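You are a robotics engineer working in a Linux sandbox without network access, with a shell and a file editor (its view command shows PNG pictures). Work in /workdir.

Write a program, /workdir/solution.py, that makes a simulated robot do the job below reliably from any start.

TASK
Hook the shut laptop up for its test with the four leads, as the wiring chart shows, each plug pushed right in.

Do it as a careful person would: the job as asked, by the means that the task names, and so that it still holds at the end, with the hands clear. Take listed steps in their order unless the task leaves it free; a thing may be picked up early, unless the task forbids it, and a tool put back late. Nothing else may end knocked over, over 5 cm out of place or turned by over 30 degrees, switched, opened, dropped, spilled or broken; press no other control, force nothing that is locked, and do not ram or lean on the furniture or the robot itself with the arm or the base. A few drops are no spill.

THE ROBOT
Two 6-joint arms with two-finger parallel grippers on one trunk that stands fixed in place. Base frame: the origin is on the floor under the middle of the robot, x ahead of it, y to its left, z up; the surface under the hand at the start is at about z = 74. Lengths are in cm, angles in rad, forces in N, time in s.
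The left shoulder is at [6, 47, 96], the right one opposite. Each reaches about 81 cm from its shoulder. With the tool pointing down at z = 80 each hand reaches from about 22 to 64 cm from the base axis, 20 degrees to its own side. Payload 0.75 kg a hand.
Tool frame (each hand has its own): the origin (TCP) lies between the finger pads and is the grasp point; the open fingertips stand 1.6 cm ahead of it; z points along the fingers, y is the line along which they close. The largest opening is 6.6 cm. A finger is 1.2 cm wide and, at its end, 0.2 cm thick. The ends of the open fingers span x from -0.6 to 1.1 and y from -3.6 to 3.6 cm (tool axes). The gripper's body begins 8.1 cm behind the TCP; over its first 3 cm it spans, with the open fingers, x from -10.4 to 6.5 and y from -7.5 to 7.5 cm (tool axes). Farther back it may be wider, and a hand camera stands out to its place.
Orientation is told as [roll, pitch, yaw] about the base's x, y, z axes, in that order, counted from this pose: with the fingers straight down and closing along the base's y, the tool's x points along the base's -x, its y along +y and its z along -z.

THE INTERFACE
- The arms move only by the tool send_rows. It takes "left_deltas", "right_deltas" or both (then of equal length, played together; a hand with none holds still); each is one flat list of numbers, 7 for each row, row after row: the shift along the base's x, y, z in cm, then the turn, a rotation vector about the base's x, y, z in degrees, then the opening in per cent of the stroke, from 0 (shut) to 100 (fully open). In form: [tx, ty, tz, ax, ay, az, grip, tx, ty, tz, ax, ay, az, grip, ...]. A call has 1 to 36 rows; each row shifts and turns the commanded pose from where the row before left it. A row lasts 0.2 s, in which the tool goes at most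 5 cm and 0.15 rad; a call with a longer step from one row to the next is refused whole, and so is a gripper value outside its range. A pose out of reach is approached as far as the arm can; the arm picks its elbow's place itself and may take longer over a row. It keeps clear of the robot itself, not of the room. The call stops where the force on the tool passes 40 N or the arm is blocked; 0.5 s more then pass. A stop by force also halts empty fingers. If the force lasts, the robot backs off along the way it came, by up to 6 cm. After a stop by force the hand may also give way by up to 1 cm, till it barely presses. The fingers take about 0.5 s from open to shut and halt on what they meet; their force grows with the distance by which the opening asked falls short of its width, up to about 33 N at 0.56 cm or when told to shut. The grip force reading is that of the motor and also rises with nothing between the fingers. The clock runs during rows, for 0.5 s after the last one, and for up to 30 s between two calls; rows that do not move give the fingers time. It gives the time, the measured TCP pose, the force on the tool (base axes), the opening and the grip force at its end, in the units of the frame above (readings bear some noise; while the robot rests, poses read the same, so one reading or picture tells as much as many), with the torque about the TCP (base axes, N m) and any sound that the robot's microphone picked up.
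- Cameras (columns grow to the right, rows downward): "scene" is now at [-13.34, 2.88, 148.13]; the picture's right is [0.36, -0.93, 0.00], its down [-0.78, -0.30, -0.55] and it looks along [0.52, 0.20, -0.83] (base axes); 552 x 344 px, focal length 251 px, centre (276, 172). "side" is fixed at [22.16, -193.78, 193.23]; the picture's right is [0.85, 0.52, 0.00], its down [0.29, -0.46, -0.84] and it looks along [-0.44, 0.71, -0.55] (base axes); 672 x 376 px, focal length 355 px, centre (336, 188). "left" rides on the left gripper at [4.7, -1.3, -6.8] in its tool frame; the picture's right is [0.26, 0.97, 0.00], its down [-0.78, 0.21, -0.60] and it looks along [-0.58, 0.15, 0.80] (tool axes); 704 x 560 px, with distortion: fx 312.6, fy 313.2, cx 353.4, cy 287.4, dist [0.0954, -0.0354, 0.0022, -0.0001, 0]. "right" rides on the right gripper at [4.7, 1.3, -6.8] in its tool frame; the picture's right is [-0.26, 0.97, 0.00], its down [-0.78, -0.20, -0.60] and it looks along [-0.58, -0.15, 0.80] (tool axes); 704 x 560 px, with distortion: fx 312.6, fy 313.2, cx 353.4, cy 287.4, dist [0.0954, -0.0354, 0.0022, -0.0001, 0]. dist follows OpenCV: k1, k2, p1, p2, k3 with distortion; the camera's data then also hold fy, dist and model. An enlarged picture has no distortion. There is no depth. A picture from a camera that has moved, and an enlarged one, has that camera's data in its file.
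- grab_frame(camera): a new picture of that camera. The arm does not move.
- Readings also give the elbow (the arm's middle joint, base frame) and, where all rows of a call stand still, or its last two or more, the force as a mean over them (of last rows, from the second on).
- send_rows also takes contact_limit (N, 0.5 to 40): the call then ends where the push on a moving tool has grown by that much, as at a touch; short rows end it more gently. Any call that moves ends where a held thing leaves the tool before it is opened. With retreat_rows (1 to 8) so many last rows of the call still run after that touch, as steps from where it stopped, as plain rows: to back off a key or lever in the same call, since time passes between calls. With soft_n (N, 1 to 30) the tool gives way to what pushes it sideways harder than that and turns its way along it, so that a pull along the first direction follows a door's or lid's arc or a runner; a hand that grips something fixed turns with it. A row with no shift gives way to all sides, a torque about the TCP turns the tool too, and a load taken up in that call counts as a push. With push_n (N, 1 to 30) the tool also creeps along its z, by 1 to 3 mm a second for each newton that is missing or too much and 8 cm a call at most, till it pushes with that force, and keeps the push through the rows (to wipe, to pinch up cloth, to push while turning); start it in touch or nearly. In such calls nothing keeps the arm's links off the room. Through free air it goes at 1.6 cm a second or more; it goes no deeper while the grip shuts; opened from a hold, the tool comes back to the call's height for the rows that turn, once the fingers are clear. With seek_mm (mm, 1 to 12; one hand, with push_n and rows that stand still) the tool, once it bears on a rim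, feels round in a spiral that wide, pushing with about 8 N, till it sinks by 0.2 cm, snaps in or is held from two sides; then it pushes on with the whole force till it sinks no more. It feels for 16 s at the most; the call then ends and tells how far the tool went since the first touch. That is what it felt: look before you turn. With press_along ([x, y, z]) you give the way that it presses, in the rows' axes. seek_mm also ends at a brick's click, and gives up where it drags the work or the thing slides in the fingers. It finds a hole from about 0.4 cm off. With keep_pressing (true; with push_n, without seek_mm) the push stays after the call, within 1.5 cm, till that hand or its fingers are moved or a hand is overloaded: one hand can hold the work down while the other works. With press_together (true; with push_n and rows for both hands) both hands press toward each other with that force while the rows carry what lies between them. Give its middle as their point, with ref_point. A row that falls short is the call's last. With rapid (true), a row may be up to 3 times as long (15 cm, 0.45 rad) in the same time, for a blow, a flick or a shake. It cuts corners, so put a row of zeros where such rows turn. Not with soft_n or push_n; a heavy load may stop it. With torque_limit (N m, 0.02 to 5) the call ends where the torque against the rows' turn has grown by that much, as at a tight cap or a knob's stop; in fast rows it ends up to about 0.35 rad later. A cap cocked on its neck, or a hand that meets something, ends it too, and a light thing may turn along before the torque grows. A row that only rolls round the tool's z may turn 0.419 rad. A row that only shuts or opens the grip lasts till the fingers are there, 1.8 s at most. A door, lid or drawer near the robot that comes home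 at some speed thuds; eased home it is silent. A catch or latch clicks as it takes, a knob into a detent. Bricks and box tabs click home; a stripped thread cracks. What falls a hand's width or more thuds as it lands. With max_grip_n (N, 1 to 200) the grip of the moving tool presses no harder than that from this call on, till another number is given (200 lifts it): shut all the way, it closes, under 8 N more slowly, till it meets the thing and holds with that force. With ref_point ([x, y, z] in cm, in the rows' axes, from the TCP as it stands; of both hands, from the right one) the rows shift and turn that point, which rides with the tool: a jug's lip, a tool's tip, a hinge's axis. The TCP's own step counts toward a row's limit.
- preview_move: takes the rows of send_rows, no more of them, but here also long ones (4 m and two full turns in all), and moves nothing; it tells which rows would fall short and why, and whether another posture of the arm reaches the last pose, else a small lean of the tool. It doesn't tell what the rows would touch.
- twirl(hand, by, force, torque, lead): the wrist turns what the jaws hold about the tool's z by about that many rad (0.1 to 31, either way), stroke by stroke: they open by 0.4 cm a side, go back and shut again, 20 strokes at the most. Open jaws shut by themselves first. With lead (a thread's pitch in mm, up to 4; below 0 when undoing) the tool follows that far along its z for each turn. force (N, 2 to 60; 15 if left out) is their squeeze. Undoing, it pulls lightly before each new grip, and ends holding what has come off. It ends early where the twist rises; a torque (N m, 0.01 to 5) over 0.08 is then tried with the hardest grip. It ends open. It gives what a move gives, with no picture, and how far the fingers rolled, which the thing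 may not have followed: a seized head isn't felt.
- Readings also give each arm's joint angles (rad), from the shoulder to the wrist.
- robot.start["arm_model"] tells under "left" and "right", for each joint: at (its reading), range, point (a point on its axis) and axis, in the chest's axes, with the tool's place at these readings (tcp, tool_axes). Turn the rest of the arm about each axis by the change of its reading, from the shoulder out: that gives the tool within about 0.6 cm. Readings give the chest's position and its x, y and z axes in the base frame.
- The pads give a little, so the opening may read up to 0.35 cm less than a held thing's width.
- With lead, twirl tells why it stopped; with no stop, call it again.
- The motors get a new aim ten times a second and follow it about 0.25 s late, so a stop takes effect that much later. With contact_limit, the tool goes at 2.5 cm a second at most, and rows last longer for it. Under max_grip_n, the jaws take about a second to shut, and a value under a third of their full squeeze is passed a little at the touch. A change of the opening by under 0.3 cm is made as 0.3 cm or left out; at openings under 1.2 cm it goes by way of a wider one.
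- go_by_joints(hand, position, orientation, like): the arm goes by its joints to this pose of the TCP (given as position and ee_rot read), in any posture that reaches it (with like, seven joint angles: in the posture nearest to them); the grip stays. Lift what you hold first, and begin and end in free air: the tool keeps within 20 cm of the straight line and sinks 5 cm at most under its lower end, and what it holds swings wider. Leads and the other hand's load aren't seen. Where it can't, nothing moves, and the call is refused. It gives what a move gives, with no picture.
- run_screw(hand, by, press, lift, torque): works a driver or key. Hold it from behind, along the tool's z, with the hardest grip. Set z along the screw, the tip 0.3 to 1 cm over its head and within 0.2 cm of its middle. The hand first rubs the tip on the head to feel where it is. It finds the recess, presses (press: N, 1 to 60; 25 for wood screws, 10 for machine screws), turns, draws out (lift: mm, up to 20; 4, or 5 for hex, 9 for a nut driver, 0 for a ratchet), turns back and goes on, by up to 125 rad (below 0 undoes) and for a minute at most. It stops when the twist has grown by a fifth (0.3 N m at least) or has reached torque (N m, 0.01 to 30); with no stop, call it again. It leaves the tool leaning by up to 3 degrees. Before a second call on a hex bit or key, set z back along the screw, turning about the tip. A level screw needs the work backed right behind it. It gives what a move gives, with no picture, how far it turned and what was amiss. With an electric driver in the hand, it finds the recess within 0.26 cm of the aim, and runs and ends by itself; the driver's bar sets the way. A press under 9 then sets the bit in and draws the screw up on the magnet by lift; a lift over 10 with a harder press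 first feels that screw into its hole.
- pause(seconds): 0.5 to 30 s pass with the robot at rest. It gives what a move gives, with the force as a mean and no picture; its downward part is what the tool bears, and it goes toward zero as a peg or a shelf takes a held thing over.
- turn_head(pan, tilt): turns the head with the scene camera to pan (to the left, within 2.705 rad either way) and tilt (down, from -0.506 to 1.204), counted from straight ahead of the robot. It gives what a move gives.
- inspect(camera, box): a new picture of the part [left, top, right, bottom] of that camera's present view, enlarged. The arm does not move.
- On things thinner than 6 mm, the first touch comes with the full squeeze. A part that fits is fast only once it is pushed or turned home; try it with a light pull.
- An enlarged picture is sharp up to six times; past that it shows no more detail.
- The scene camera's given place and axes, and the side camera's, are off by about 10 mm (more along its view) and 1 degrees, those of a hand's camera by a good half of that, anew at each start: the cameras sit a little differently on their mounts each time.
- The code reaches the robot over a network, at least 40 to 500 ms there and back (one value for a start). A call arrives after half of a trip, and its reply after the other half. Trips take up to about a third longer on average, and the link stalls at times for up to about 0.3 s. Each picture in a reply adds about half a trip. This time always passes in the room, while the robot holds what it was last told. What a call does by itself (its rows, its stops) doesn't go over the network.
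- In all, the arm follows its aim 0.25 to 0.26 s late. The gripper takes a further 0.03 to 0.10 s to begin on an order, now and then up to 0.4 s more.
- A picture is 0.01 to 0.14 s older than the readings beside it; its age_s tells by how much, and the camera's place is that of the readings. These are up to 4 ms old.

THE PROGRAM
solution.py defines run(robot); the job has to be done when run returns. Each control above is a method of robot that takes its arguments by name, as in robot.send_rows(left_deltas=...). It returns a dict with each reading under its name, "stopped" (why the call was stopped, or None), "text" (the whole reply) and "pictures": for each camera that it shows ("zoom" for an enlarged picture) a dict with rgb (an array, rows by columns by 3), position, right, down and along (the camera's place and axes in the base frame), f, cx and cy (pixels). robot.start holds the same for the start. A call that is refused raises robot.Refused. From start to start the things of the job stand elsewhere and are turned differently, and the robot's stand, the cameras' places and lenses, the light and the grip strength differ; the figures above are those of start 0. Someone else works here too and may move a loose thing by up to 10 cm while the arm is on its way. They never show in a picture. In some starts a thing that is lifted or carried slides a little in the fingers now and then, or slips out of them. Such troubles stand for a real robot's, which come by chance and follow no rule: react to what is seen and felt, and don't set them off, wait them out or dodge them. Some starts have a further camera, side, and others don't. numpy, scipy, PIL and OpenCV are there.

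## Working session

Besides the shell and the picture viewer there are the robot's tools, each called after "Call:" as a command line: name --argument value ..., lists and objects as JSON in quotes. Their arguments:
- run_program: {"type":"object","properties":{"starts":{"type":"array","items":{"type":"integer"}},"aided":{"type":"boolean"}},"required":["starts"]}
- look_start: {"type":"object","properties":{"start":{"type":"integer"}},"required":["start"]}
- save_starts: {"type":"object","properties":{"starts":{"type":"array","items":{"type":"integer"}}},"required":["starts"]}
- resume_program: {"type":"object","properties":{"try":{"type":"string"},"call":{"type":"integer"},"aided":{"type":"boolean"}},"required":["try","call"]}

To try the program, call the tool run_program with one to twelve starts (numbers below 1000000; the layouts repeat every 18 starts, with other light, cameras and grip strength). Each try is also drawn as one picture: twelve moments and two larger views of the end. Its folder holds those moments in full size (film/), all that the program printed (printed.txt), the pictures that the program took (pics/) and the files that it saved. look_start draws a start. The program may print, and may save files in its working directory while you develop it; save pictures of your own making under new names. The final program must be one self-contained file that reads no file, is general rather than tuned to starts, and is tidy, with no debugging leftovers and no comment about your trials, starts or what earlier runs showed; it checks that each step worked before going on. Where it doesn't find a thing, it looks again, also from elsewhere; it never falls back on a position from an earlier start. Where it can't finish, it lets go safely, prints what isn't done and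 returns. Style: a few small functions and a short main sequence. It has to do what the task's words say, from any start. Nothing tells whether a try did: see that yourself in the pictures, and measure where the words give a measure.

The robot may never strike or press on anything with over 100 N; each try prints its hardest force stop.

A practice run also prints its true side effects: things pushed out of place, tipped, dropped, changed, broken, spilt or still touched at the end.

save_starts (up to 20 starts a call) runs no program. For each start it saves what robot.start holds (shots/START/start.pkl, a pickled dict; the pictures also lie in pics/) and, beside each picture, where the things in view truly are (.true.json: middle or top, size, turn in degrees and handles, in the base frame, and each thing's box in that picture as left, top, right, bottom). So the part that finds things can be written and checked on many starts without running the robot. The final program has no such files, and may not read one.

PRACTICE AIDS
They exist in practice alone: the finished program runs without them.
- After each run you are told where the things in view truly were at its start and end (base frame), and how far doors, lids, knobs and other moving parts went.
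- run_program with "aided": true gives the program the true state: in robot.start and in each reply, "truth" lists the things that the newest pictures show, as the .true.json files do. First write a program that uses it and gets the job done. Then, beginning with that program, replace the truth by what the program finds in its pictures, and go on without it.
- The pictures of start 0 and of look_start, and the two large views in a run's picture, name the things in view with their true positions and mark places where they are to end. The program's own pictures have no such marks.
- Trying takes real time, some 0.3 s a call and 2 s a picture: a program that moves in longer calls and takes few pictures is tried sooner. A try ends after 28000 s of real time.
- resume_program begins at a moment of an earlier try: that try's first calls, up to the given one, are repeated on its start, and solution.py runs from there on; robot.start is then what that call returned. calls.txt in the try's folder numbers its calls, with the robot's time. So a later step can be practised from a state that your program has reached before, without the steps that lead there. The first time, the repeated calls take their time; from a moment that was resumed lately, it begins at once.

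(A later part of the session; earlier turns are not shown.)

View /workdir/v/a.jpg

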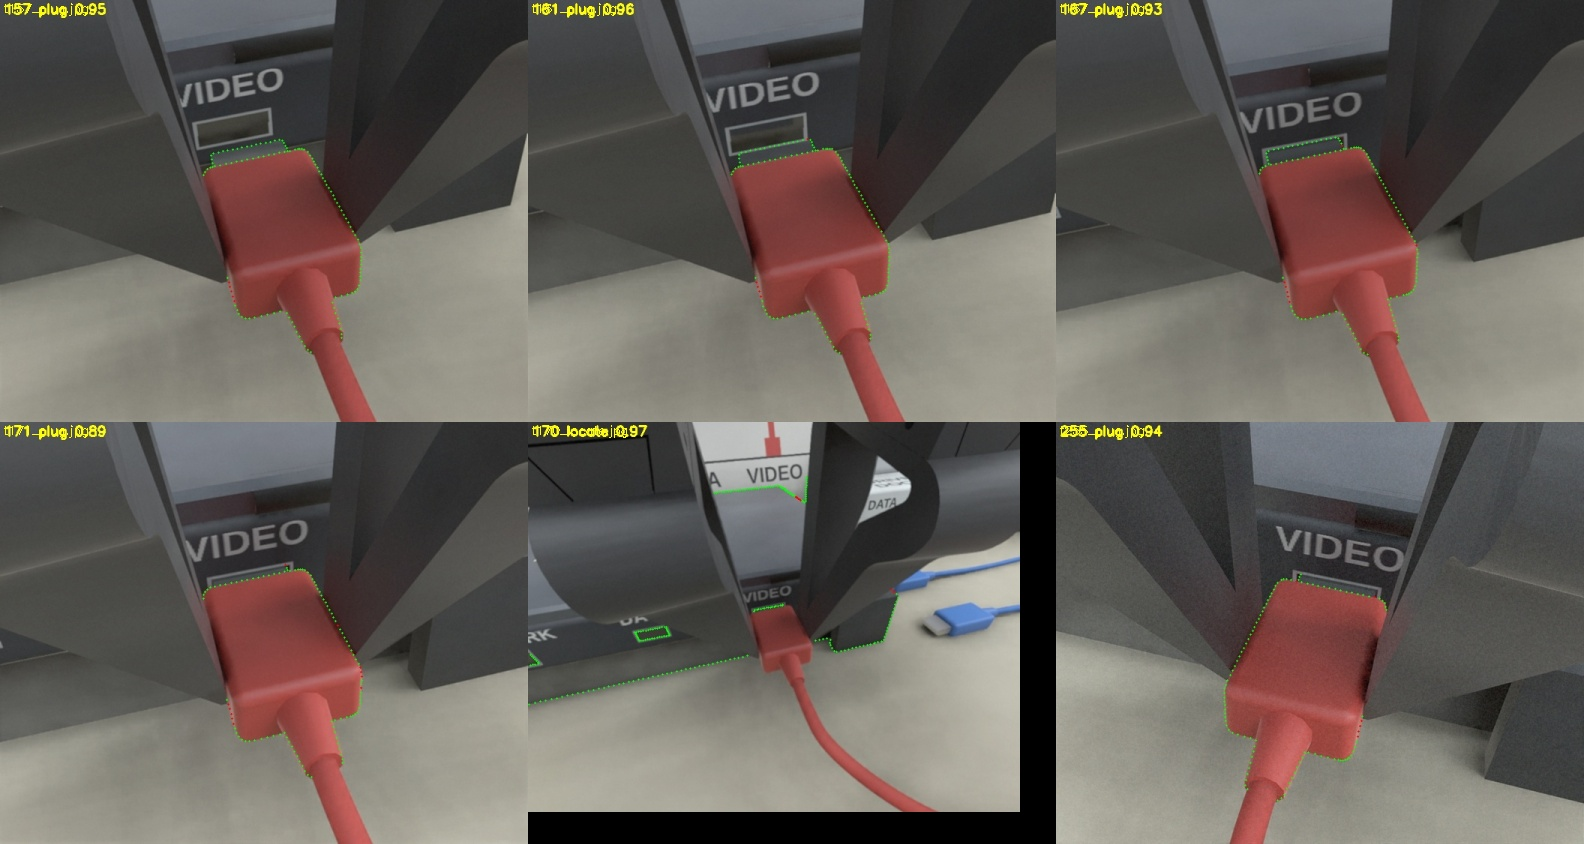

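```bash
cd /workdir && wc -l src/*.py exp/*.py && cat src/01_geom.py src/02_fit.py
```

```text
  131 src/01_geom.py
  160 src/02_fit.py
  137 src/035_find.py
   97 src/03_model.py
  135 src/04_arm.py
  155 src/05_hand.py
  173 src/06_skills.py
   89 src/09_main.py
   28 exp/e1.py
   17 exp/e2.py
   37 exp/e3.py
   47 exp/e4.py
   15 exp/e5.py
   43 exp/hooks.py
 1264 total
import itertools
from collections import namedtuple

import cv2
import numpy as np
from scipy.spatial import ConvexHull
from scipy.spatial.transform import Rotation

X, Y, Z = np.eye(3)
DEG = np.pi / 180


class Trouble(Exception):
    """A step did not work out."""


# ---------------------------------------------------------------- poses (4 x 4, cm)

def frame(position=(0, 0, 0), rotation=np.eye(3)):
    pose = np.eye(4)
    pose[:3, :3], pose[:3, 3] = rotation, position
    return pose


def turn(vector):
    return Rotation.from_rotvec(vector).as_matrix()


def apply(pose, points):
    return np.asarray(points) @ pose[:3, :3].T + pose[:3, 3]


def gap(goal, pose):
    """Shift and rotation vector that lead from pose to goal."""
    spin = Rotation.from_matrix(goal[:3, :3] @ pose[:3, :3].T).as_rotvec()
    return np.r_[goal[:3, 3] - pose[:3, 3], spin]


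def moved(pose, step):
    return frame(pose[:3, 3] + step[:3], turn(step[3:]) @ pose[:3, :3])


def raised(pose, height):
    return frame(Z * height) @ pose


def heading(pose):
    return np.arctan2(pose[1, 0], pose[0, 0])


def level(position, direction=0.0):
    return frame(position, turn(Z * direction))


inv, norm = np.linalg.inv, np.linalg.norm


def unit(vectors):
    return vectors / np.maximum(norm(vectors, axis=-1, keepdims=True), 1e-9)


# ---------------------------------------------------------------- convex solids and their outlines

METAL = (np.nan,) * 3


def tone(rgb):
    return np.log(np.asarray(rgb, np.float32) + 20)


class Solid:
    """A convex body of one colour (METAL: of any), with sample points along its edges."""

    def __init__(self, corners, colour, weight=1.0, spacing=0.25):
        hull = ConvexHull(corners)
        self.colour, self.weight = tone(colour), weight
        self.corners, self.middle = hull.points, hull.points.mean(0)
        self.planes = np.unique(hull.equations.round(6), axis=0)
        rows = []
        for face, side in itertools.product(range(len(hull.simplices)), range(3)):
            other = hull.neighbors[face, side]
            left, right = hull.equations[[face, other], :3]
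            if other < face or left @ right > 0.99999:
                continue
            a, b = hull.points[np.delete(hull.simplices[face], side)]
            count = int(norm(b - a) / spacing) + 1
            for share in (np.arange(count) + 0.5) / count:
                rows.append(np.r_[a + share * (b - a), unit(b - a), left, right, norm(b - a) / count])
        self.samples = np.array(rows)

    def outline(self, eye):
        """Points, outward directions and lengths of the outline as seen from eye,
        and the angle under which the solid is seen across it."""
        point, along, left, right, length = np.split(self.samples, [3, 6, 9, 12], axis=1)
        ray = point - eye
        rim = (ray * left).sum(1) * (ray * right).sum(1) < 0
        out = unit(np.cross(along[rim], ray[rim]))
        out *= np.sign((out * (point[rim] - self.middle)).sum(1))[:, None]
        across = (out * point[rim]).sum(1) - (out @ self.corners.T).min(1)
        return point[rim], out, length[rim, 0], across / norm(ray[rim], axis=1)

    def heights(self, points):
        """How far each point lies outside each face."""
        return points @ self.planes[:, :3].T + self.planes[:, 3]

    def reach(self, eye, rays):
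        """How far each ray runs till it meets the solid; inf where it misses."""
        slope = rays @ self.planes[:, :3].T + 1e-12
        way = -self.heights(eye) / slope
        enter = np.where(slope < 0, way, 0).max(1)
        leave = np.where(slope > 0, way, np.inf).min(1)
        return np.where(enter < leave, np.maximum(enter, 0), np.inf)


def box(xs, ys, zs, radius=0.0):
    """Corner points of a box, its edges rounded by radius."""
    low, high = np.sort([xs, ys, zs], axis=1).T
    signs = np.array(list(itertools.product((-1, 1), repeat=3)))
    core = (low + high) / 2 + signs * ((high - low) / 2 - radius)
    if not radius:
        return core
    fan = unit(np.array([v for v in itertools.product(range(3), repeat=3) if max(v) == 2], float))
    return (core[:, None] + signs[:, None] * fan * radius).reshape(-1, 3)


def section(x, width, height, y=0.0, z=0.0):
    """A rectangle across the x axis; a circle of that width where height is None."""
    if height is None:
        angles = np.arange(20) * np.pi / 10
        return np.array([(x, y + width / 2 * np.cos(a), z + width / 2 * np.sin(a)) for a in angles])
    return np.array([(x, y + a * width / 2, z + b * height / 2) for a in (-1, 1) for b in (-1, 1)])


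# ---------------------------------------------------------------- fitting solids to a picture

Fit = namedtuple("Fit", "pose match doubt")


class View:
    """A picture without distortion. pose is the camera's pose as the robot tells it."""

    def __init__(self, picture):
        self.rgb, self.f = picture["rgb"], picture["f"]
        self.centre = np.array([picture["cx"], picture["cy"]]) - 0.5
        if picture.get("dist") is not None:
            lens, plain = (np.array([[self.f, 0, self.centre[0]], [0, fy, self.centre[1]], [0, 0, 1]])
                           for fy in (picture["fy"], self.f))
            self.rgb = cv2.undistort(self.rgb, lens, np.array(picture["dist"]), None, plain)[20:-20, 24:-24]
            self.centre -= (24, 20)
        axes = np.array([picture["right"], picture["down"], picture["along"]]).T
        self.pose = frame(picture["position"], Rotation.from_matrix(axes).as_matrix())
        self.size = np.array(self.rgb.shape[1::-1])
        self.tones = cv2.GaussianBlur(tone(self.rgb), (0, 0), 0.8)

    def pixels(self, points):
        return self.centre + self.f * points[..., :2] / np.maximum(points[..., 2:], 0.3)

    def tones_at(self, pixels):
        return cv2.remap(self.tones, pixels.astype(np.float32), None, cv2.INTER_LINEAR, None, cv2.BORDER_REPLICATE)

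    def shows(self, points, border=2):
        pixels = self.pixels(points)
        return (points[..., 2] > 0.5) & ((pixels > border) & (pixels < self.size - border)).all(-1)


def visible_edges(view, pose, solids, others=()):
    """The outline points of solids (at pose, in the camera's frame) that should stand out.

    others are (pose, solids) pairs that hide them or lie behind them. Each row holds the point,
    its outward direction, the expected change of tone outward, a weight, and whether the
    change may as well go the other way."""
    eye = inv(pose)[:3, 3]
    rows = []
    for solid in solids:
        if solid.weight:
            point, out, length, across = solid.outline(eye)
            row = np.c_[point, out, np.tile(solid.colour, (len(point), 1)), length * solid.weight]
            rows.append(row[across * view.f > 4])
    rows = np.vstack(rows)
    rows = rows[view.shows(apply(pose, rows[:, :3]))]
    rays = apply(pose, rows[:, :3] + 0.02 * rows[:, 3:6])
    nearest, behind = np.full(len(rows), np.inf), np.full((len(rows), 3), np.nan)
    for place, group in [(pose, solids), *others]:
        local = unit(rays) @ place[:3, :3]
        for solid in group:
            way = solid.reach(inv(place)[:3, 3], local)
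            behind[way < nearest] = solid.colour
            nearest = np.minimum(nearest, way)
    either = np.isnan(behind - rows[:, 6:9])[:, 0]
    rows[:, 6:9] = np.nan_to_num(behind - rows[:, 6:9], nan=1.0)
    return np.c_[rows, either][(nearest > norm(rays, axis=1) - 0.15) & (norm(rows[:, 6:9], axis=1) > 0.65)]


def find_steps(view, pose, edges, span):
    """For each edge point: its normal in the picture, the offset to the best step in tone
    within span pixels, and how clear that step is (0 to 1)."""
    points = apply(pose, edges[:, :3])
    pixels = view.pixels(points)
    normal = unit(view.pixels(points + 0.01 * edges[:, 3:6] @ pose[:3, :3].T) - pixels)
    offsets = np.arange(-int(span) - 3, int(span) + 4)
    profile = 0
    for aside in (-1.5, 0, 1.5):
        grid = (pixels + aside * normal[:, ::-1] * (1, -1))[:, None] + offsets[:, None] * normal[:, None]
        profile = profile + (view.tones_at(grid) * unit(edges[:, None, 6:9])).sum(2) / 3
    rise = profile[:, 2:] - profile[:, :-2]
    rise = np.where(edges[:, 10:], abs(rise), rise)
    before, here, after = rise[:, :-2], rise[:, 1:-1], rise[:, 2:]
    clear = np.where((here >= before) & (here > after), np.tanh(np.clip(here - 0.04, 0, None) / 0.25), 0)
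    where = offsets[2:-2] + 0.5 * (before - after) / np.minimum(before - 2 * here + after, -1e-6)
    best = np.arange(len(edges)), (clear * np.exp(-(offsets[2:-2] / span) ** 2)).argmax(1)
    return normal, np.clip(where[best], -span - 2, span + 2), clear[best]


def shifted(pose, step, pivot):
    """pose after a small step of its own frame about pivot."""
    rotation = turn(step[3:])
    return pose @ frame(step[:3] + pivot - rotation @ pivot, rotation)


def edge_equations(view, pose, edges, span, pivot):
    """Rows and right side (cm) that tie a step about pivot to the edges found, with weights."""
    normal, offset, clear = find_steps(view, pose, edges, span)
    points = apply(pose, edges[:, :3])
    pull = np.c_[normal, -(normal * points[:, :2]).sum(1) / points[:, 2]] @ pose[:3, :3]
    scale = points[:, 2] / view.f
    rows = np.c_[pull, np.cross(edges[:, :3] - pivot, pull)]
    return rows, offset * scale, scale, clear * edges[:, 9] / (0.02 ** 2 + (0.7 * scale) ** 2)


def refine(view, guess, edges, doubt, pivot, spans, step):
    """The step from guess that lays edges on the picture, and its covariance. doubt is that of guess."""
    prior = inv(doubt)
    for span in spans:
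        rows, want, scale, weight = edge_equations(view, shifted(guess, step, pivot), edges, span, pivot)
        change = np.zeros(6)
        for width in (1.0, 0.6, 0.4):
            miss = (want - rows @ change) / (scale * max(width * span, 1.0))
            trust = weight / (1 + miss ** 2) ** 2 / max(1, span / 3) ** 2
            doubt = inv(rows.T * trust @ rows + prior)
            change = doubt @ (rows.T * trust @ want - prior @ step)
        step = step + change
    return step, doubt


def agreement(view, pose, edges):
    """The share of edges that the picture shows where pose puts them."""
    if len(edges) < 10:
        return 0.0
    _, offset, clear = find_steps(view, pose, edges, 3)
    weight = edges[:, 9] / apply(pose, edges[:, :3])[:, 2]
    return float(weight @ ((abs(offset) < 2) * np.minimum(1, 3 * clear)) / weight.sum())


def rough_steps(view, guess, edges, doubt, pivot, blur, count=6000, keep=6):
    """The most promising of many random steps, judged on a blurred picture."""
    random = np.random.default_rng(0)
    soft = cv2.GaussianBlur(view.tones, (0, 0), blur)
    slopes = np.stack(np.gradient(soft, axis=(1, 0)), -2) * blur
    weight = edges[:, 9] / apply(guess, edges[:, :3])[:, 2]
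    edges = edges[random.choice(len(edges), 250, p=weight / weight.sum())]
    wanted = find_steps(view, guess, edges, 1)[0][:, :, None] * unit(edges[:, None, 6:9])
    steps = random.multivariate_normal(np.zeros(6), doubt, count)
    arms = edges[:, :3] - pivot
    points = apply(guess, pivot + steps[:, None, :3] + arms @ turn(steps[:, 3:]).transpose(0, 2, 1))
    u, v = np.clip(view.pixels(points), 0, view.size - 1).astype(int).transpose(2, 0, 1)
    merit = np.tanh(np.einsum("nkij,kij->nk", slopes[v, u], wanted) / 0.25) * view.shows(points)
    return steps[np.argsort(-merit.sum(1))[:keep]]


def fit(view, guess, solids, doubt, pivot=np.zeros(3), others=(), search=0, span=1.0):
    """The pose of solids in the camera's frame, and how well the picture agrees with it.

    doubt is the covariance of guess. With search (a blur in pixels) the guess need only be rough."""
    edges = visible_edges(view, guess, solids, others)
    if len(edges) < 10:
        return Fit(guess, 0.0, doubt)
    starts = [np.zeros(6), *(rough_steps(view, guess, edges, doubt, pivot, search) if search else [])]
    spans = np.maximum(span * np.array([14, 10, 7, 5, 3]), 3)
    steps = [refine(view, guess, edges, doubt, pivot, spans[skip:], start)[0] for start in starts for skip in (0, 3)]
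    step = max(steps, key=lambda step: agreement(view, shifted(guess, step, pivot), edges) - 0.002 * step @ inv(doubt) @ step)
    edges = visible_edges(view, shifted(guess, step, pivot), solids, others)
    if len(edges) < 10:
        return Fit(guess, 0.0, doubt)
    step, doubt = refine(view, guess, edges, doubt, pivot, (5, 3, 2, 2), step)
    pose = shifted(guess, step, pivot)
    return Fit(pose, agreement(view, pose, edges), doubt)


def spread(*deviations):
    """A covariance from standard deviations."""
    return np.diag(np.hstack(deviations) ** 2.0)
```

```bash
cd /workdir && cat src/03_model.py src/035_find.py
```

```text
# ---------------------------------------------------------------- the shapes of the things
# The board's frame lies on the middle of its top: x away from the robot, y to the left.
# A plug's frame lies on the front of its body, a socket's on its mouth; x is the way in.

BODY, CONE = 2.8, 1.0
MIDDLE = frame((-BODY / 2, 0, 0))
BLACK, SHEEN, BEIGE, WOOD = (40, 40, 42), (72, 70, 70), (175, 162, 135), (105, 75, 55)


class Lead:
    """A kind of lead: its colour, its plugs' body (width, height), tip and socket's mouth."""

    def __init__(self, name, colour, body, tip, mouth):
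        self.name, self.colour, self.mouth = name, colour, mouth
        (self.width, self.height), (*self.shell, self.tip) = body, tip
        self.solids = self.plug_at(np.eye(4))

    def plug_at(self, pose):
        wide, high = self.shell
        body = box((-BODY, 0), (-self.width / 2, self.width / 2), (-self.height / 2, self.height / 2), 0.2)
        cone = [section(-BODY, 0.77, None), section(-BODY - CONE, 0.53, None)]
        tip = [section(0, wide, high), section(self.tip - 0.17, wide, high), section(self.tip, wide - 0.26, high and high - 0.26)]
        cable = [section(-BODY - CONE - length, 0.42, None) for length in (0, 0.5)]
        parts = [(body, self.colour, 1), (cone, self.colour, 1), (tip, METAL, 0.5), (cable, self.colour, 0)]
        return [Solid(apply(pose, np.vstack(corners)), colour, weight, 0.1) for corners, colour, weight in parts]


POWER = Lead("black power", (45, 43, 46), (1.29, 1.2), (0.55, None, 1.0), (0.55, None))
NETWORK = Lead("yellow network", (215, 175, 30), (1.48, 1.3), (1.18, 0.79, 1.3), (1.22, 0.8))
DATA = Lead("blue data", (45, 100, 185), (1.69, 1.0), (1.22, 0.45, 0.9), (1.3, 0.52))
VIDEO = Lead("red video", (205, 50, 45), (1.99, 1.1), (1.41, 0.44, 0.9), (1.43, 0.45))
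LEADS = [POWER, NETWORK, DATA, VIDEO]


class Socket:
    def __init__(self, name, lead, x, y, z):
        self.name, self.lead, self.pose = name, lead, frame((x, y, z))
        self.plug, (wide, high) = lead.plug_at(self.pose), lead.mouth
        self.solids = [
            Solid(np.vstack([section(x - d, wide + 0.1, high and high + 0.1, y, z) for d in (0, 0.004)]), (170,) * 3, 0),
            Solid(np.vstack([section(x - d, wide, high, y, z) for d in (0, 0.008)]), (35, 32, 30), 3, 0.1)]


SOCKETS = {name: Socket(name, *rest) for name, *rest in [
    ("laptop POWER", POWER, -3.5, 8.1, 3.3), ("laptop NETWORK", NETWORK, -3.5, 2.7, 3.3),
    ("laptop DATA", DATA, -3.5, -2.7, 3.3), ("laptop VIDEO", VIDEO, -3.5, -8.1, 3.3),
    ("12 V", POWER, 5.8, 38.9, 3.77), ("19 V", POWER, 5.8, 34.1, 3.77),
    ("PORT 1", NETWORK, 5.8, 26.2, 3.47), ("PORT 2", NETWORK, 5.8, 22.6, 3.47), ("PORT 3", NETWORK, 5.8, 19.0, 3.47),
    ("DATA", DATA, 5.8, -20.2, 3.47), ("CHARGE", DATA, 5.8, -25.0, 3.47),
    ("IN 1", VIDEO, 5.8, -34.1, 3.47), ("IN 2", VIDEO, 5.8, -38.9, 3.47)]}


def brackets(xs, ys, length, thickness, height):
    """The corner brackets whose outsides span xs and ys."""
    for (x, inward_x), (y, inward_y) in itertools.product(zip(xs, (1, -1)), zip(ys, (1, -1))):
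        for deep, wide in ((length, thickness), (thickness, length)):
            corners = box((x, x + inward_x * deep), (y, y + inward_y * wide), (0, height))
            yield Solid(corners, (42, 42, 43), 1 if inward_x > 0 else 0.2)


def device_solids(y, width, height, colour):
    return [Solid(box((5.8, 15.8), (y - width / 2, y + width / 2), (0, height), 0.3), colour, 0.3),
            *brackets((5.28, 16.32), (y - width / 2 - 0.52, y + width / 2 + 0.52), 1.9, 0.5, 2.1)]


GROUND = [Solid(box((-22, 24), (-60, 60), (-2, -0.8)), WOOD, 0, 50),
          Solid(box((-17, 17), (-44, 44), (-0.8, 0)), BEIGE, 0.3, 0.5)]
LAPTOP = [Solid(box((-3.5, 15.5), (-14, 14), (2.4, 5.4), 0.4), (55, 58, 66), 0.3),
          Solid(box((-3.02, 15.02), (-13.52, 13.52), (0, 2.4)), (60, 57, 55)),
          Solid(box((2.6, 6), (-3.5, 3.5), (5.3, 5.41)), (245, 238, 175), 0.3),
          *brackets((-4.22, 16.22), (-14.72, 14.72), 3.1, 0.7, 3.26)]
DEVICES = [*device_solids(36.5, 11.2, 6.6, (95, 108, 120)), *device_solids(22.6, 12.4, 5.8, (35, 65, 120)),
           *device_solids(-22.6, 11.2, 6.0, (200, 200, 200)), *device_solids(-36.5, 11.2, 5.9, (45, 45, 50)),
           Solid(box((11, 12.5), (-26.2, -19), (6, 11.8)), (170, 175, 185), 0, 9),
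           Solid(box((11.5, 15), (-42.8, -30.2), (5.9, 14.6)), (25, 25, 25), 0, 9)]
BENCH = GROUND + LAPTOP + DEVICES + [solid for socket in SOCKETS.values() for solid in socket.solids]


# Slices through a finger in the tool's frame: x, z, and the inner and outer y beyond the opening.
FINGER_END = [(0.68, 1.7, 0, 0.18), (-0.31, 1.68, 0, 0.18)]
FINGER_ROOT = [(1.62, -3, 0.5, 2.27), (-1.97, -3, 0.46, 2.27)]
FINGER_SHANK = [(2, -8, 0.9, 3.4), (-3.7, -8, 0.9, 3.4)]
FINGER_HUMP = [(2.3, -3.8, 0.57, 2.4), (2.95, -4.9, 0.68, 2.4), (3.2, -8, 0.95, 2.4), (0, -8, 0.95, 2.4)]


def finger_solids(opening):
    parts = [(FINGER_END + FINGER_ROOT, 1, 0.1), (FINGER_ROOT + FINGER_SHANK, 0, 9), (FINGER_ROOT[:1] + FINGER_HUMP, 0, 9)]
    return [Solid([(x, side * (y + opening / 2), z) for x, z, *ys in slices for y in ys], BLACK, weight, spacing)
            for side in (1, -1) for slices, weight, spacing in parts]


def finger_points(opening):
    """Points along the outer edges of both fingers."""
    slices = np.vstack([*np.linspace(FINGER_END, FINGER_ROOT, 6), *np.linspace(FINGER_ROOT, FINGER_SHANK, 4), FINGER_HUMP])
    return np.array([(x, side * (y + opening / 2), z) for x, z, _, y in slices for side in (1, -1)])


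# ---------------------------------------------------------------- finding the board and the plugs

TABLE_Z = 74.0
CELL = 0.125
MAP = np.stack(np.meshgrid(np.arange(-24, 8, CELL), np.arange(-58, 58, CELL), [0.6], indexing="ij"), -1)[:, :, 0]


def rough_board(view):
    """The board's pose in the base frame at which its pattern of colours suits the picture best."""
    points = np.array(list(itertools.product(np.arange(-19, 18, 2.5), np.arange(-47, 48, 2.5), [50.0])))
    drops = np.array([solid.reach(points, -Z[None]) for solid in BENCH])
    points[:, 2] -= drops.min(0)
    wanted = np.array([solid.colour for solid in BENCH])[drops.argmin(0)]
    places = [level((x, y, TABLE_Z + 0.8), direction * DEG)
              for x in np.arange(28, 68, 1.5) for y in np.arange(-27, 27, 1.5) for direction in range(-12, 13, 4)]
    seen = view.tones_at(view.pixels(np.array([apply(inv(view.pose) @ place, points) for place in places])))
    seen = unit((seen - seen.mean(1, keepdims=True)).reshape(len(places), -1))
    return places[np.argmax(seen @ (wanted - wanted.mean(0)).ravel())]


def colour_map(view, board, blocks):
    """For each cell of MAP the lead whose colour it has; -1 for none.

    board is the bench's pose in the camera's frame, blocks are solids that stand on it."""
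    points, eye = apply(board, MAP), inv(board)[:3, 3]
    hidden = (~view.shows(points)).astype(np.uint8)
    for solid in blocks:
        rays = solid.corners - eye
        shadow = eye + rays * (eye[2] - 0.6) / np.maximum(-rays[:, 2:], 0.5)
        cells = ((shadow - MAP[0, 0])[:, 1::-1] / CELL).astype(np.int32)
        cv2.fillConvexPoly(hidden, cv2.convexHull(cells), 1)
    hidden = cv2.dilate(hidden, np.ones((3, 3))) > 0
    tones = view.tones_at(view.pixels(points))
    on_board = ~hidden & (abs(MAP[..., 0]) < 17) & (abs(MAP[..., 1]) < 44)
    if on_board.any():
        tones += tone(BEIGE) - np.median(tones[on_board], axis=0)
    colours = tone([lead.colour for lead in LEADS] + [SHEEN, BEIGE, WOOD, np.multiply(BEIGE, 0.6)])
    nearest = norm((tones[:, :, None] - colours) @ (np.eye(3) - 0.2), axis=-1).argmin(-1)
    return np.where(hidden, -1, np.array([0, 1, 2, 3, 0, -1, -1, -1])[nearest])


def thick_spots(mask):
    """The middles of the parts of mask that are thicker than a cable."""
    mask = cv2.morphologyEx(mask.astype(np.uint8), cv2.MORPH_CLOSE, np.ones((3, 3)))
    depth = cv2.GaussianBlur(cv2.distanceTransform(mask, cv2.DIST_L2, 5) * CELL, (0, 0), 2)
    for _ in range(6):
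        row, column = np.unravel_index(depth.argmax(), depth.shape)
        if depth[row, column] < 0.33:
            break
        yield MAP[row, column]
        cv2.circle(depth, (int(column), int(row)), int(2 / CELL), 0, -1)


def plugs_in(view, board, lead, colours):
    """The plugs of lead that lie on the board or the table."""
    doubt = spread(0.5, 0.5, 0.1, 0.03, 0.03, 0.25)
    for x, y, _ in thick_spots(colours == LEADS.index(lead)):
        floor = 0 if abs(x) < 17.5 and abs(y) < 44.5 else -0.8
        guesses = [level((x, y, floor + lead.height / 2), angle * DEG) @ inv(MIDDLE) for angle in range(0, 360, 30)]
        tries = [fit(view, board @ guess, lead.solids, doubt, MIDDLE[:3, 3], [(board, GROUND)], span=0.7) for guess in guesses]
        seen = max(tries, key=lambda one: one.match)
        trace("found", view, seen, lead.solids, [(board, GROUND)])
        if seen.match > 0.55:
            yield seen._replace(pose=inv(board) @ seen.pose)


class Bench:
    """What is known of the bench, and what the head's camera sees of it while the arms are parked."""

    def __init__(self, robot):
        self.robot, self.board, self.plugged = robot, None, []

    def solids(self):
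        return BENCH + [solid for socket in self.plugged for solid in socket.plug]

    def look(self):
        """Find the board. Its pose in the base frame is levelled about the camera."""
        for pan in (0.0, 0.3, -0.3):
            self.robot.turn_head(pan=pan, tilt=0.87)
            self.view = view = View(self.robot.grab_frame(camera="scene")["pictures"]["scene"])
            guess = inv(view.pose) @ rough_board(view)
            seen = fit(view, guess, BENCH, spread(2, 2, 2, 0.015, 0.015, 0.04), search=2, span=0.5)
            trace("board", view, seen, BENCH, ())
            if seen.match > 0.55:
                self.seen, eye = view.pose @ seen.pose, view.pose[:3, 3]
                upright = turn(np.cross(self.seen[:3, 2], Z))
                board = level(eye + upright @ (self.seen[:3, 3] - eye), heading(self.seen))
                if self.board is None or norm(gap(board, self.board) * (1, 1, 0, 0, 0, 40)) > 1.5:
                    note("board", board[:3, 3], heading(board))
                    self.board = board
                return
        raise Trouble("the board is not to be seen")

    def zoom(self, point, width):
        """An enlarged view of about that many cm around a point, and the board's pose in it."""
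        middle = apply(inv(self.view.pose) @ self.seen, point)
        half = self.view.size / self.view.size[0] * width / 2 * self.view.f / middle[2]
        centre = np.clip(self.view.pixels(middle), half, self.view.size - half)
        corners = np.r_[centre - half, centre + half].astype(int).tolist()
        view = View(self.robot.inspect(camera="scene", box=corners)["pictures"]["zoom"])
        seen = fit(view, inv(view.pose) @ self.seen, self.solids(), spread([0.3] * 3, [0.005] * 3), point, search=4)
        trace("zoom", view, seen, self.solids(), ())
        return view, seen.pose

    def plug_in(self, socket):
        """The pose of the plug that sticks in socket, be it only with its tip; None if there is none."""
        lead = socket.lead
        view, board = self.zoom(apply(socket.pose, (-2, 0, -1)), 32)
        doubt = spread(0.3, 0.05, 0.05, 0.01, 0.06, 0.04)
        tries = [fit(view, board @ socket.pose @ frame((-out, 0, 0)), lead.solids, doubt, others=[(board, BENCH)], span=0.4)
                 for out in (0, 0.4, 0.8)]
        seen = max(tries, key=lambda one: one.match)
        trace("socket", view, seen, lead.solids, [(board, BENCH)])
        note("socket", socket.name, "%.2f" % seen.match, g6(gap(socket.pose, inv(board) @ seen.pose)))
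        return inv(board) @ seen.pose if seen.match > 0.6 else None

    def loose_plugs(self, lead):
        """The poses of the loose plugs of lead, the clearest first."""
        blocks = LAPTOP + DEVICES + [solid for socket in self.plugged for solid in socket.plug]
        self.clutter, found = np.zeros(MAP.shape[:2], bool), []
        for y in (31, 0, -31):
            view, board = self.zoom(np.array([-5, y, 0]), 48)
            colours = colour_map(view, board, blocks)
            self.clutter |= (colours >= 0) & (colours != LEADS.index(lead))
            found += plugs_in(view, board, lead, colours)
        poses = []
        for seen in sorted(found, key=lambda one: -one.match):
            if all(norm(gap(seen.pose @ MIDDLE, other @ MIDDLE)[:3]) > 1.3 for other in poses):
                poses.append(seen.pose)
        return poses[:2 - sum(socket.lead is lead for socket in self.plugged)]

    def clutter_at(self, pose):
        """How many square cm of other leads lie where a plug at pose and the fingers would be."""
        local = apply(inv(pose), MAP[self.clutter])
        return ((abs(local[:, 0] + 1.3) < 3) & (abs(local[:, 1]) < 2.2)).sum() * CELL ** 2
```

```bash
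cd /workdir && cat src/04_arm.py src/05_hand.py
```

```text
# ---------------------------------------------------------------- one arm

JOINTS = [0, 1, 3, 4, 5, 6]
STROKE = 6.6
DOWN = np.diag([-1.0, 1.0, -1.0])
STICKING = np.array([4.5, 11.5, 7.5, 1.5, 1.5, 3.5]) / 1000
STIFFNESS = np.array([90, 250, 220, 62, 115, 40]) * 100


class Chain:
    """The kinematics of an arm."""

    def __init__(self, start, side):
        model, chest = start["arm_model"][side], np.array(start["chest position"])
        self.at, self.limits = np.array(model["at"])[JOINTS], np.array(model["range"])[JOINTS].T
        self.points, self.axes = np.array(model["point"])[JOINTS] + chest, unit(np.array(model["axis"])[JOINTS])
        self.tool = frame(model["tcp"] + chest, Rotation.from_matrix(np.transpose(model["tool_axes"])).as_matrix())

    def forward(self, angles):
        """The tool's pose and its Jacobian."""
        pose, points, axes = np.eye(4), [], []
        for point, axis, spin in zip(self.points, self.axes, turn(self.axes * (angles - self.at)[:, None])):
            points.append(apply(pose, point))
            axes.append(pose[:3, :3] @ axis)
            pose = pose @ frame(point - spin @ point, spin)
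        pose = pose @ self.tool
        return pose, np.vstack([np.cross(axes, pose[:3, 3] - points).T, np.transpose(axes)])

    def solve(self, goal, angles):
        """Joint angles near the given ones that reach goal, or come nearest to it."""
        for _ in range(40):
            pose, jacobian = self.forward(angles)
            step = np.linalg.lstsq(jacobian, gap(goal, pose), rcond=None)[0]
            angles = angles + step / max(1, abs(step).max() / 0.3)
            if abs(step).max() < 1e-5:
                break
        return angles

    def posture(self, goal):
        """The joint angles for goal with the elbow up, and how far (rad) they keep from all limits."""
        way, ahead = goal[:3, 3] - self.points[1], -goal[:3, 0]
        waist = -np.arctan2(way[1], way[0])
        angles = self.solve(goal, np.array([waist, 0.4, 1.2, 0, 1.4, waist + np.arctan2(ahead[1], ahead[0])]))
        angles = (angles + np.pi) % (2 * np.pi) - np.pi
        if norm(gap(goal, self.forward(angles)[0])) > 0.01:
            return angles, -1.0
        return angles, min(*(angles - self.limits[0]), *(self.limits[1] - angles), angles[4], 1.9 - abs(angles[3]))


class Arm:
    """Moves a soft arm whose joints stick. Poses here are those that its motors tell."""

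    def __init__(self, robot, side):
        self.robot, self.side, self.chain = robot, side, Chain(robot.start, side)
        self.grip = 100.0
        self.read(robot.start)
        self.restart_aim()

    def read(self, reply):
        self.reply, self.opening = reply, reply[f"{self.side}_grip_width"]
        self.angles = np.array(reply[f"{self.side}_joint angles"])[JOINTS]
        self.pose, self.jacobian = self.chain.forward(self.angles)

    def restart_aim(self):
        self.aim = self.angles
        self.lag = np.c_[np.zeros(6), STICKING]
        self.doubt = np.array([np.diag([0.02, 0.3 * band]) ** 2 for band in STICKING])

    def rows_to(self, aim, speed):
        """Rows that lead the command in a straight line to the pose of the joint angles aim."""
        step = gap(self.chain.forward(aim)[0], self.chain.forward(self.aim)[0])
        count = int(max(norm(step[:3]) / 0.2 / speed, norm(step[3:]) / min(0.14, speed * 0.012))) + 1
        self.aim = aim
        return [[*step[:3] / count, *step[3:] / count / DEG, self.grip]] * count

    def send(self, aims, speed=10.0, rest=0):
        rows = [row for aim in aims for row in self.rows_to(aim, speed)] + [[0] * 6 + [self.grip]] * rest
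        for first in range(0, len(rows), 36):
            deltas = np.ravel(rows[first:first + 36]).tolist()
            self.read(self.robot.send_rows(**{f"{self.side}_deltas": deltas}))
            if self.reply["stopped"]:
                self.restart_aim()
                raise Trouble(f"the {self.side} arm was stopped: {self.reply['stopped']}")

    def step_to(self, goal, speed=10.0):
        """One move to goal. Each joint's aim is set beyond it by the lag seen so far."""
        before, target = self.angles, self.chain.solve(goal, self.angles)
        way = np.sign(target - before) * (abs(target - before) > 0.0008)
        middle = target + self.lag[:, 0]
        self.send([middle, middle + way * self.lag[:, 1]], speed)
        note_step(self, goal, before, target, way)
        self.learn_lag(self.angles - before, way)

    def sweep(self, goals, speed):
        """A long move through goals, on which the wrist turns the way that its joints allow."""
        aims, pose, angles = [], self.pose, self.angles
        for goal in goals:
            target, margin = self.chain.posture(goal)
            if margin < 0:
                raise Trouble(f"the {self.side} arm does not reach that far")
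            count = int(max(norm(gap(goal, pose)[:3]) / 4.5, abs(target - angles).max() / 0.13)) + 1
            for share in np.arange(1, count + 1) / count:
                between = angles + share * (target - angles)
                straight = self.chain.forward(between)[0]
                straight[:3, 3] = pose[:3, 3] + share * (goal[:3, 3] - pose[:3, 3])
                exact = self.chain.solve(straight, between)
                aims.append((exact if abs(exact - between).max() < 0.4 else between) + self.lag[:, 0])
            pose, angles = goal, target
        self.send(aims, speed)
        self.doubt[:, 0, 0] += 0.01 ** 2

    def press(self, goal, force):
        """Aim for goal and push there with force (N, base axes), without giving way sideways."""
        target = self.chain.solve(goal, self.angles)
        way = np.clip((target - self.angles) / 0.003, -1, 1)
        self.send([target + self.lag[:, 0] + way * self.lag[:, 1] + force @ self.jacobian[:3] / STIFFNESS], 4, rest=2)

    def learn_lag(self, change, way):
        """A Kalman filter for each joint's sag and for the band in which it sticks."""
        for joint, (lag, doubt) in enumerate(zip(self.lag, self.doubt)):
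            doubt += np.diag([0.001 + 0.02 * norm(change), 0.0002]) ** 2
            if way[joint] or abs(change[joint]) > 0.002:
                effect = np.array([1, np.sign(change[joint]) if abs(change[joint]) > 0.002 else way[joint]])
                surprise = self.aim[joint] - self.angles[joint] - effect @ lag
                doubt[0, 0] += max(0, abs(surprise) - 0.012) ** 2
                gain = doubt @ effect / (effect @ doubt @ effect + 0.0025 ** 2)
                lag += gain * surprise
                doubt -= np.outer(gain, effect @ doubt)
            lag[1] = np.clip(lag[1], 0.3 * STICKING[joint], 2.5 * STICKING[joint])

    def set_opening(self, opening):
        self.grip = float(np.clip(100 * opening / STROKE, 0, 100))
        self.send([], rest=3)


# ---------------------------------------------------------------- an arm with its camera

CLOSE_UP = [212, 150, 492, 373]
PALM = np.array([*itertools.product(np.linspace(-10.4, 6.5, 8), np.linspace(-7.5, 7.5, 7), [-8.1]), (5.5, 0, -6)])


def tool_pose(position, lean=0.0, direction=0.0):
    """The tool with its fingers down and leaning forward; direction 0 looks along x."""
    return level(position, direction) @ frame(rotation=turn(-Y * lean) @ DOWN)


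class Offsets:
    """A Kalman filter for why the tool is not where the motors tell: offsets of the six joints,
    of the board's pose and of the camera's, and a rest that holds for one place only."""

    START = spread([0.012] * 3, [0.035] * 3, [1.3] * 3, [0.012] * 3, [0.15] * 3, [0.007] * 3)
    DRIFT = spread([0.0003] * 6, [0.015] * 3, [0.0003] * 3, [0.0] * 6)
    REST = spread([0.12] * 3, [0.005] * 3)

    def __init__(self):
        self.values, self.doubt = np.zeros(18), self.START
        self.rest, self.place = np.zeros(6), np.zeros(3)

    def predict(self, told, jacobian):
        """The step from the told pose to the true one (board's frame), and its covariance."""
        lever = np.eye(6)
        lever[:3, 3:] = np.cross(np.eye(3), told[:3, 3]).T
        self.effect = np.c_[jacobian, lever, np.kron(np.eye(2), told[:3, :3])]
        near = np.exp(-norm(told[:3, 3] - self.place) / 10)
        return self.effect @ self.values + near * self.rest, self.effect @ self.doubt @ self.effect.T + self.REST

    def learn(self, told, jacobian, error, doubt):
        expected = self.predict(told, jacobian)[1]
        gain = self.doubt @ self.effect.T @ inv(expected + doubt)
        self.values = self.values + gain @ (error - self.effect @ self.values)
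        self.doubt = self.doubt - gain @ self.effect @ self.doubt + self.DRIFT
        self.rest, self.place = error - self.effect @ self.values, told[:3, 3]


class Hand(Arm):
    """An arm that finds out by its camera where it truly is. Poses are in the board's frame."""

    def __init__(self, robot, side, bench):
        super().__init__(robot, side)
        self.bench, self.sign = bench, 1 if side == "left" else -1
        self.seats = [inv(self.pose) @ View(robot.start["pictures"][side]).pose]
        self.mount, self.offsets = self.seats[0], Offsets()
        self.lead, self.held = None, None

    def state(self):
        """The told pose and the Jacobian in the board's frame."""
        back = inv(self.bench.board)
        return back @ self.pose, np.kron(np.eye(2), back[:3, :3]) @ self.jacobian

    @property
    def error(self):
        return self.offsets.predict(*self.state())[0]

    @property
    def tool(self):
        return moved(self.state()[0], self.error)

    def told(self, goal):
        """What the motors tell when the tool is at goal."""
        return self.bench.board @ moved(goal, -self.error)

    def ease(self, goal, opening):
        """How well the tool can be at goal: above 0 where it is in reach and clear of the devices."""
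        margin = min(self.chain.posture(self.told(goal))[1] - 0.06, 0.25)
        if margin < 0:
            return margin
        points = apply(goal, np.vstack([PALM, finger_points(opening)]))
        return min(margin, *(0.3 * (solid.heights(points).max(1).min() - 0.15) for solid in LAPTOP + DEVICES))

    def go(self, goal, within=np.inf, speed=8.0):
        """Move to goal, and correct till the tool is within that many cm of it."""
        for _ in range(5):
            self.step_to(self.told(goal), speed)
            if norm(gap(goal, self.tool) * (1, 1, 1, 3, 3, 3)) < within:
                break

    def travel(self, *goals):
        self.sweep([self.told(goal) for goal in goals], 9 if self.lead else 20)
        self.go(goals[-1])

    def park(self):
        rise = [raised(self.pose, 7)] if self.pose[2, 3] < TABLE_Z + 18 else []
        self.sweep(rise + [tool_pose((24, 58 * self.sign, TABLE_Z + 30))], 22)

    def picture(self):
        """A view from the hand. The arm creeps, so its pose is taken anew from the camera's."""
        view = View(self.robot.grab_frame(camera=self.side)["pictures"][self.side])
        self.seats.append(inv(self.chain.forward(self.angles)[0]) @ view.pose)
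        seat = moved(self.seats[0], np.median([gap(seat, self.seats[0]) for seat in self.seats], axis=0))
        self.pose = view.pose @ inv(seat)
        return view

    def close_up(self):
        return View(self.robot.inspect(camera=self.side, box=CLOSE_UP)["pictures"]["zoom"])

    def calibrate(self):
        """Find the camera's place on the hand by its view of the fingers over the bare board."""
        backdrop = [(np.eye(4), [Solid(box((-99, 99), (-99, 99), (30, 31)), BEIGE, 0, 200)])]
        self.grip, self.offsets = 60.0, Offsets()
        for x, y in ((-13, 7), (-14, 11), (-16, 3)):
            place = tool_pose((x, y * self.sign, 8))
            self.travel(raised(place, 6), place)
            view, fingers = self.picture(), finger_solids(self.opening)
            seen = fit(view, inv(self.seats[0]), fingers, spread([0.5] * 3, [0.005] * 3), self.seats[0][:3, 3], backdrop, 4)
            trace("calibrate", view, seen, fingers, backdrop)
            if seen.match > 0.7:
                self.mount, self.lens = inv(seen.pose), frame(rotation=self.close_up().pose[:3, :3].T @ view.pose[:3, :3])
                return self.locate()
        raise Trouble(f"the {self.side} camera does not show the fingers")

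    def locate(self):
        """Correct the tool's pose by a view of the bench; return that view."""
        view, camera, solids = self.picture(), inv(self.mount), self.bench.solids()
        others = [(camera, finger_solids(self.opening))] + ([(camera @ self.held, self.lead.solids)] if self.lead else [])
        tool, doubt = self.tool, self.offsets.predict(*self.state())[1]
        seen = fit(view, camera @ inv(tool), solids, doubt, tool[:3, 3], others, 5 * (doubt.trace() > 0.1))
        if seen.match < 0.7:
            wider = fit(view, camera @ inv(tool), solids, 9 * doubt, tool[:3, 3], others, 4)
            seen = wider if wider.match > max(seen.match + 0.2, 0.75) else seen
        trace("locate", view, seen, solids, others, self, camera @ inv(tool), doubt)
        if seen.match < 0.45:
            raise Trouble(f"the {self.side} camera does not show the bench")
        self.offsets.learn(*self.state(), gap(inv(seen.pose) @ camera, self.state()[0]), seen.doubt)
        return view

    def spot(self, lead, guess, doubt, view=None, search=0):
        """The pose of the plug near guess, from view or else from a close-up."""
        camera = inv(self.mount) if view else self.lens @ inv(self.mount)
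        view, board = view or self.close_up(), camera @ inv(self.tool)
        others = [(camera, finger_solids(self.opening)), (board, self.bench.solids())]
        for widen, blur in ((1, search), (2, 6), (4, 8)):
            seen = fit(view, board @ guess, lead.solids, widen ** 2 * doubt, MIDDLE[:3, 3], others, blur)
            trace("plug", view, seen, lead.solids, others)
            if seen.match > 0.6:
                return inv(board) @ seen.pose
        raise Trouble(f"the {lead.name} plug is not where it was expected")

    def held_plug(self):
        """Look where the plug in the fingers is."""
        if abs(self.opening - self.lead.width) > 0.4:
            raise Trouble(f"the {self.lead.name} plug is not in the fingers")
        return self.see_plug(spread(0.15, 0.07, 0.15, 0.02, 0.05, 0.02))

    def see_plug(self, doubt, search=0):
        self.locate()
        pose = self.spot(self.lead, self.tool @ self.held, doubt, search=search)
        self.held = inv(self.tool) @ pose
        return pose
```

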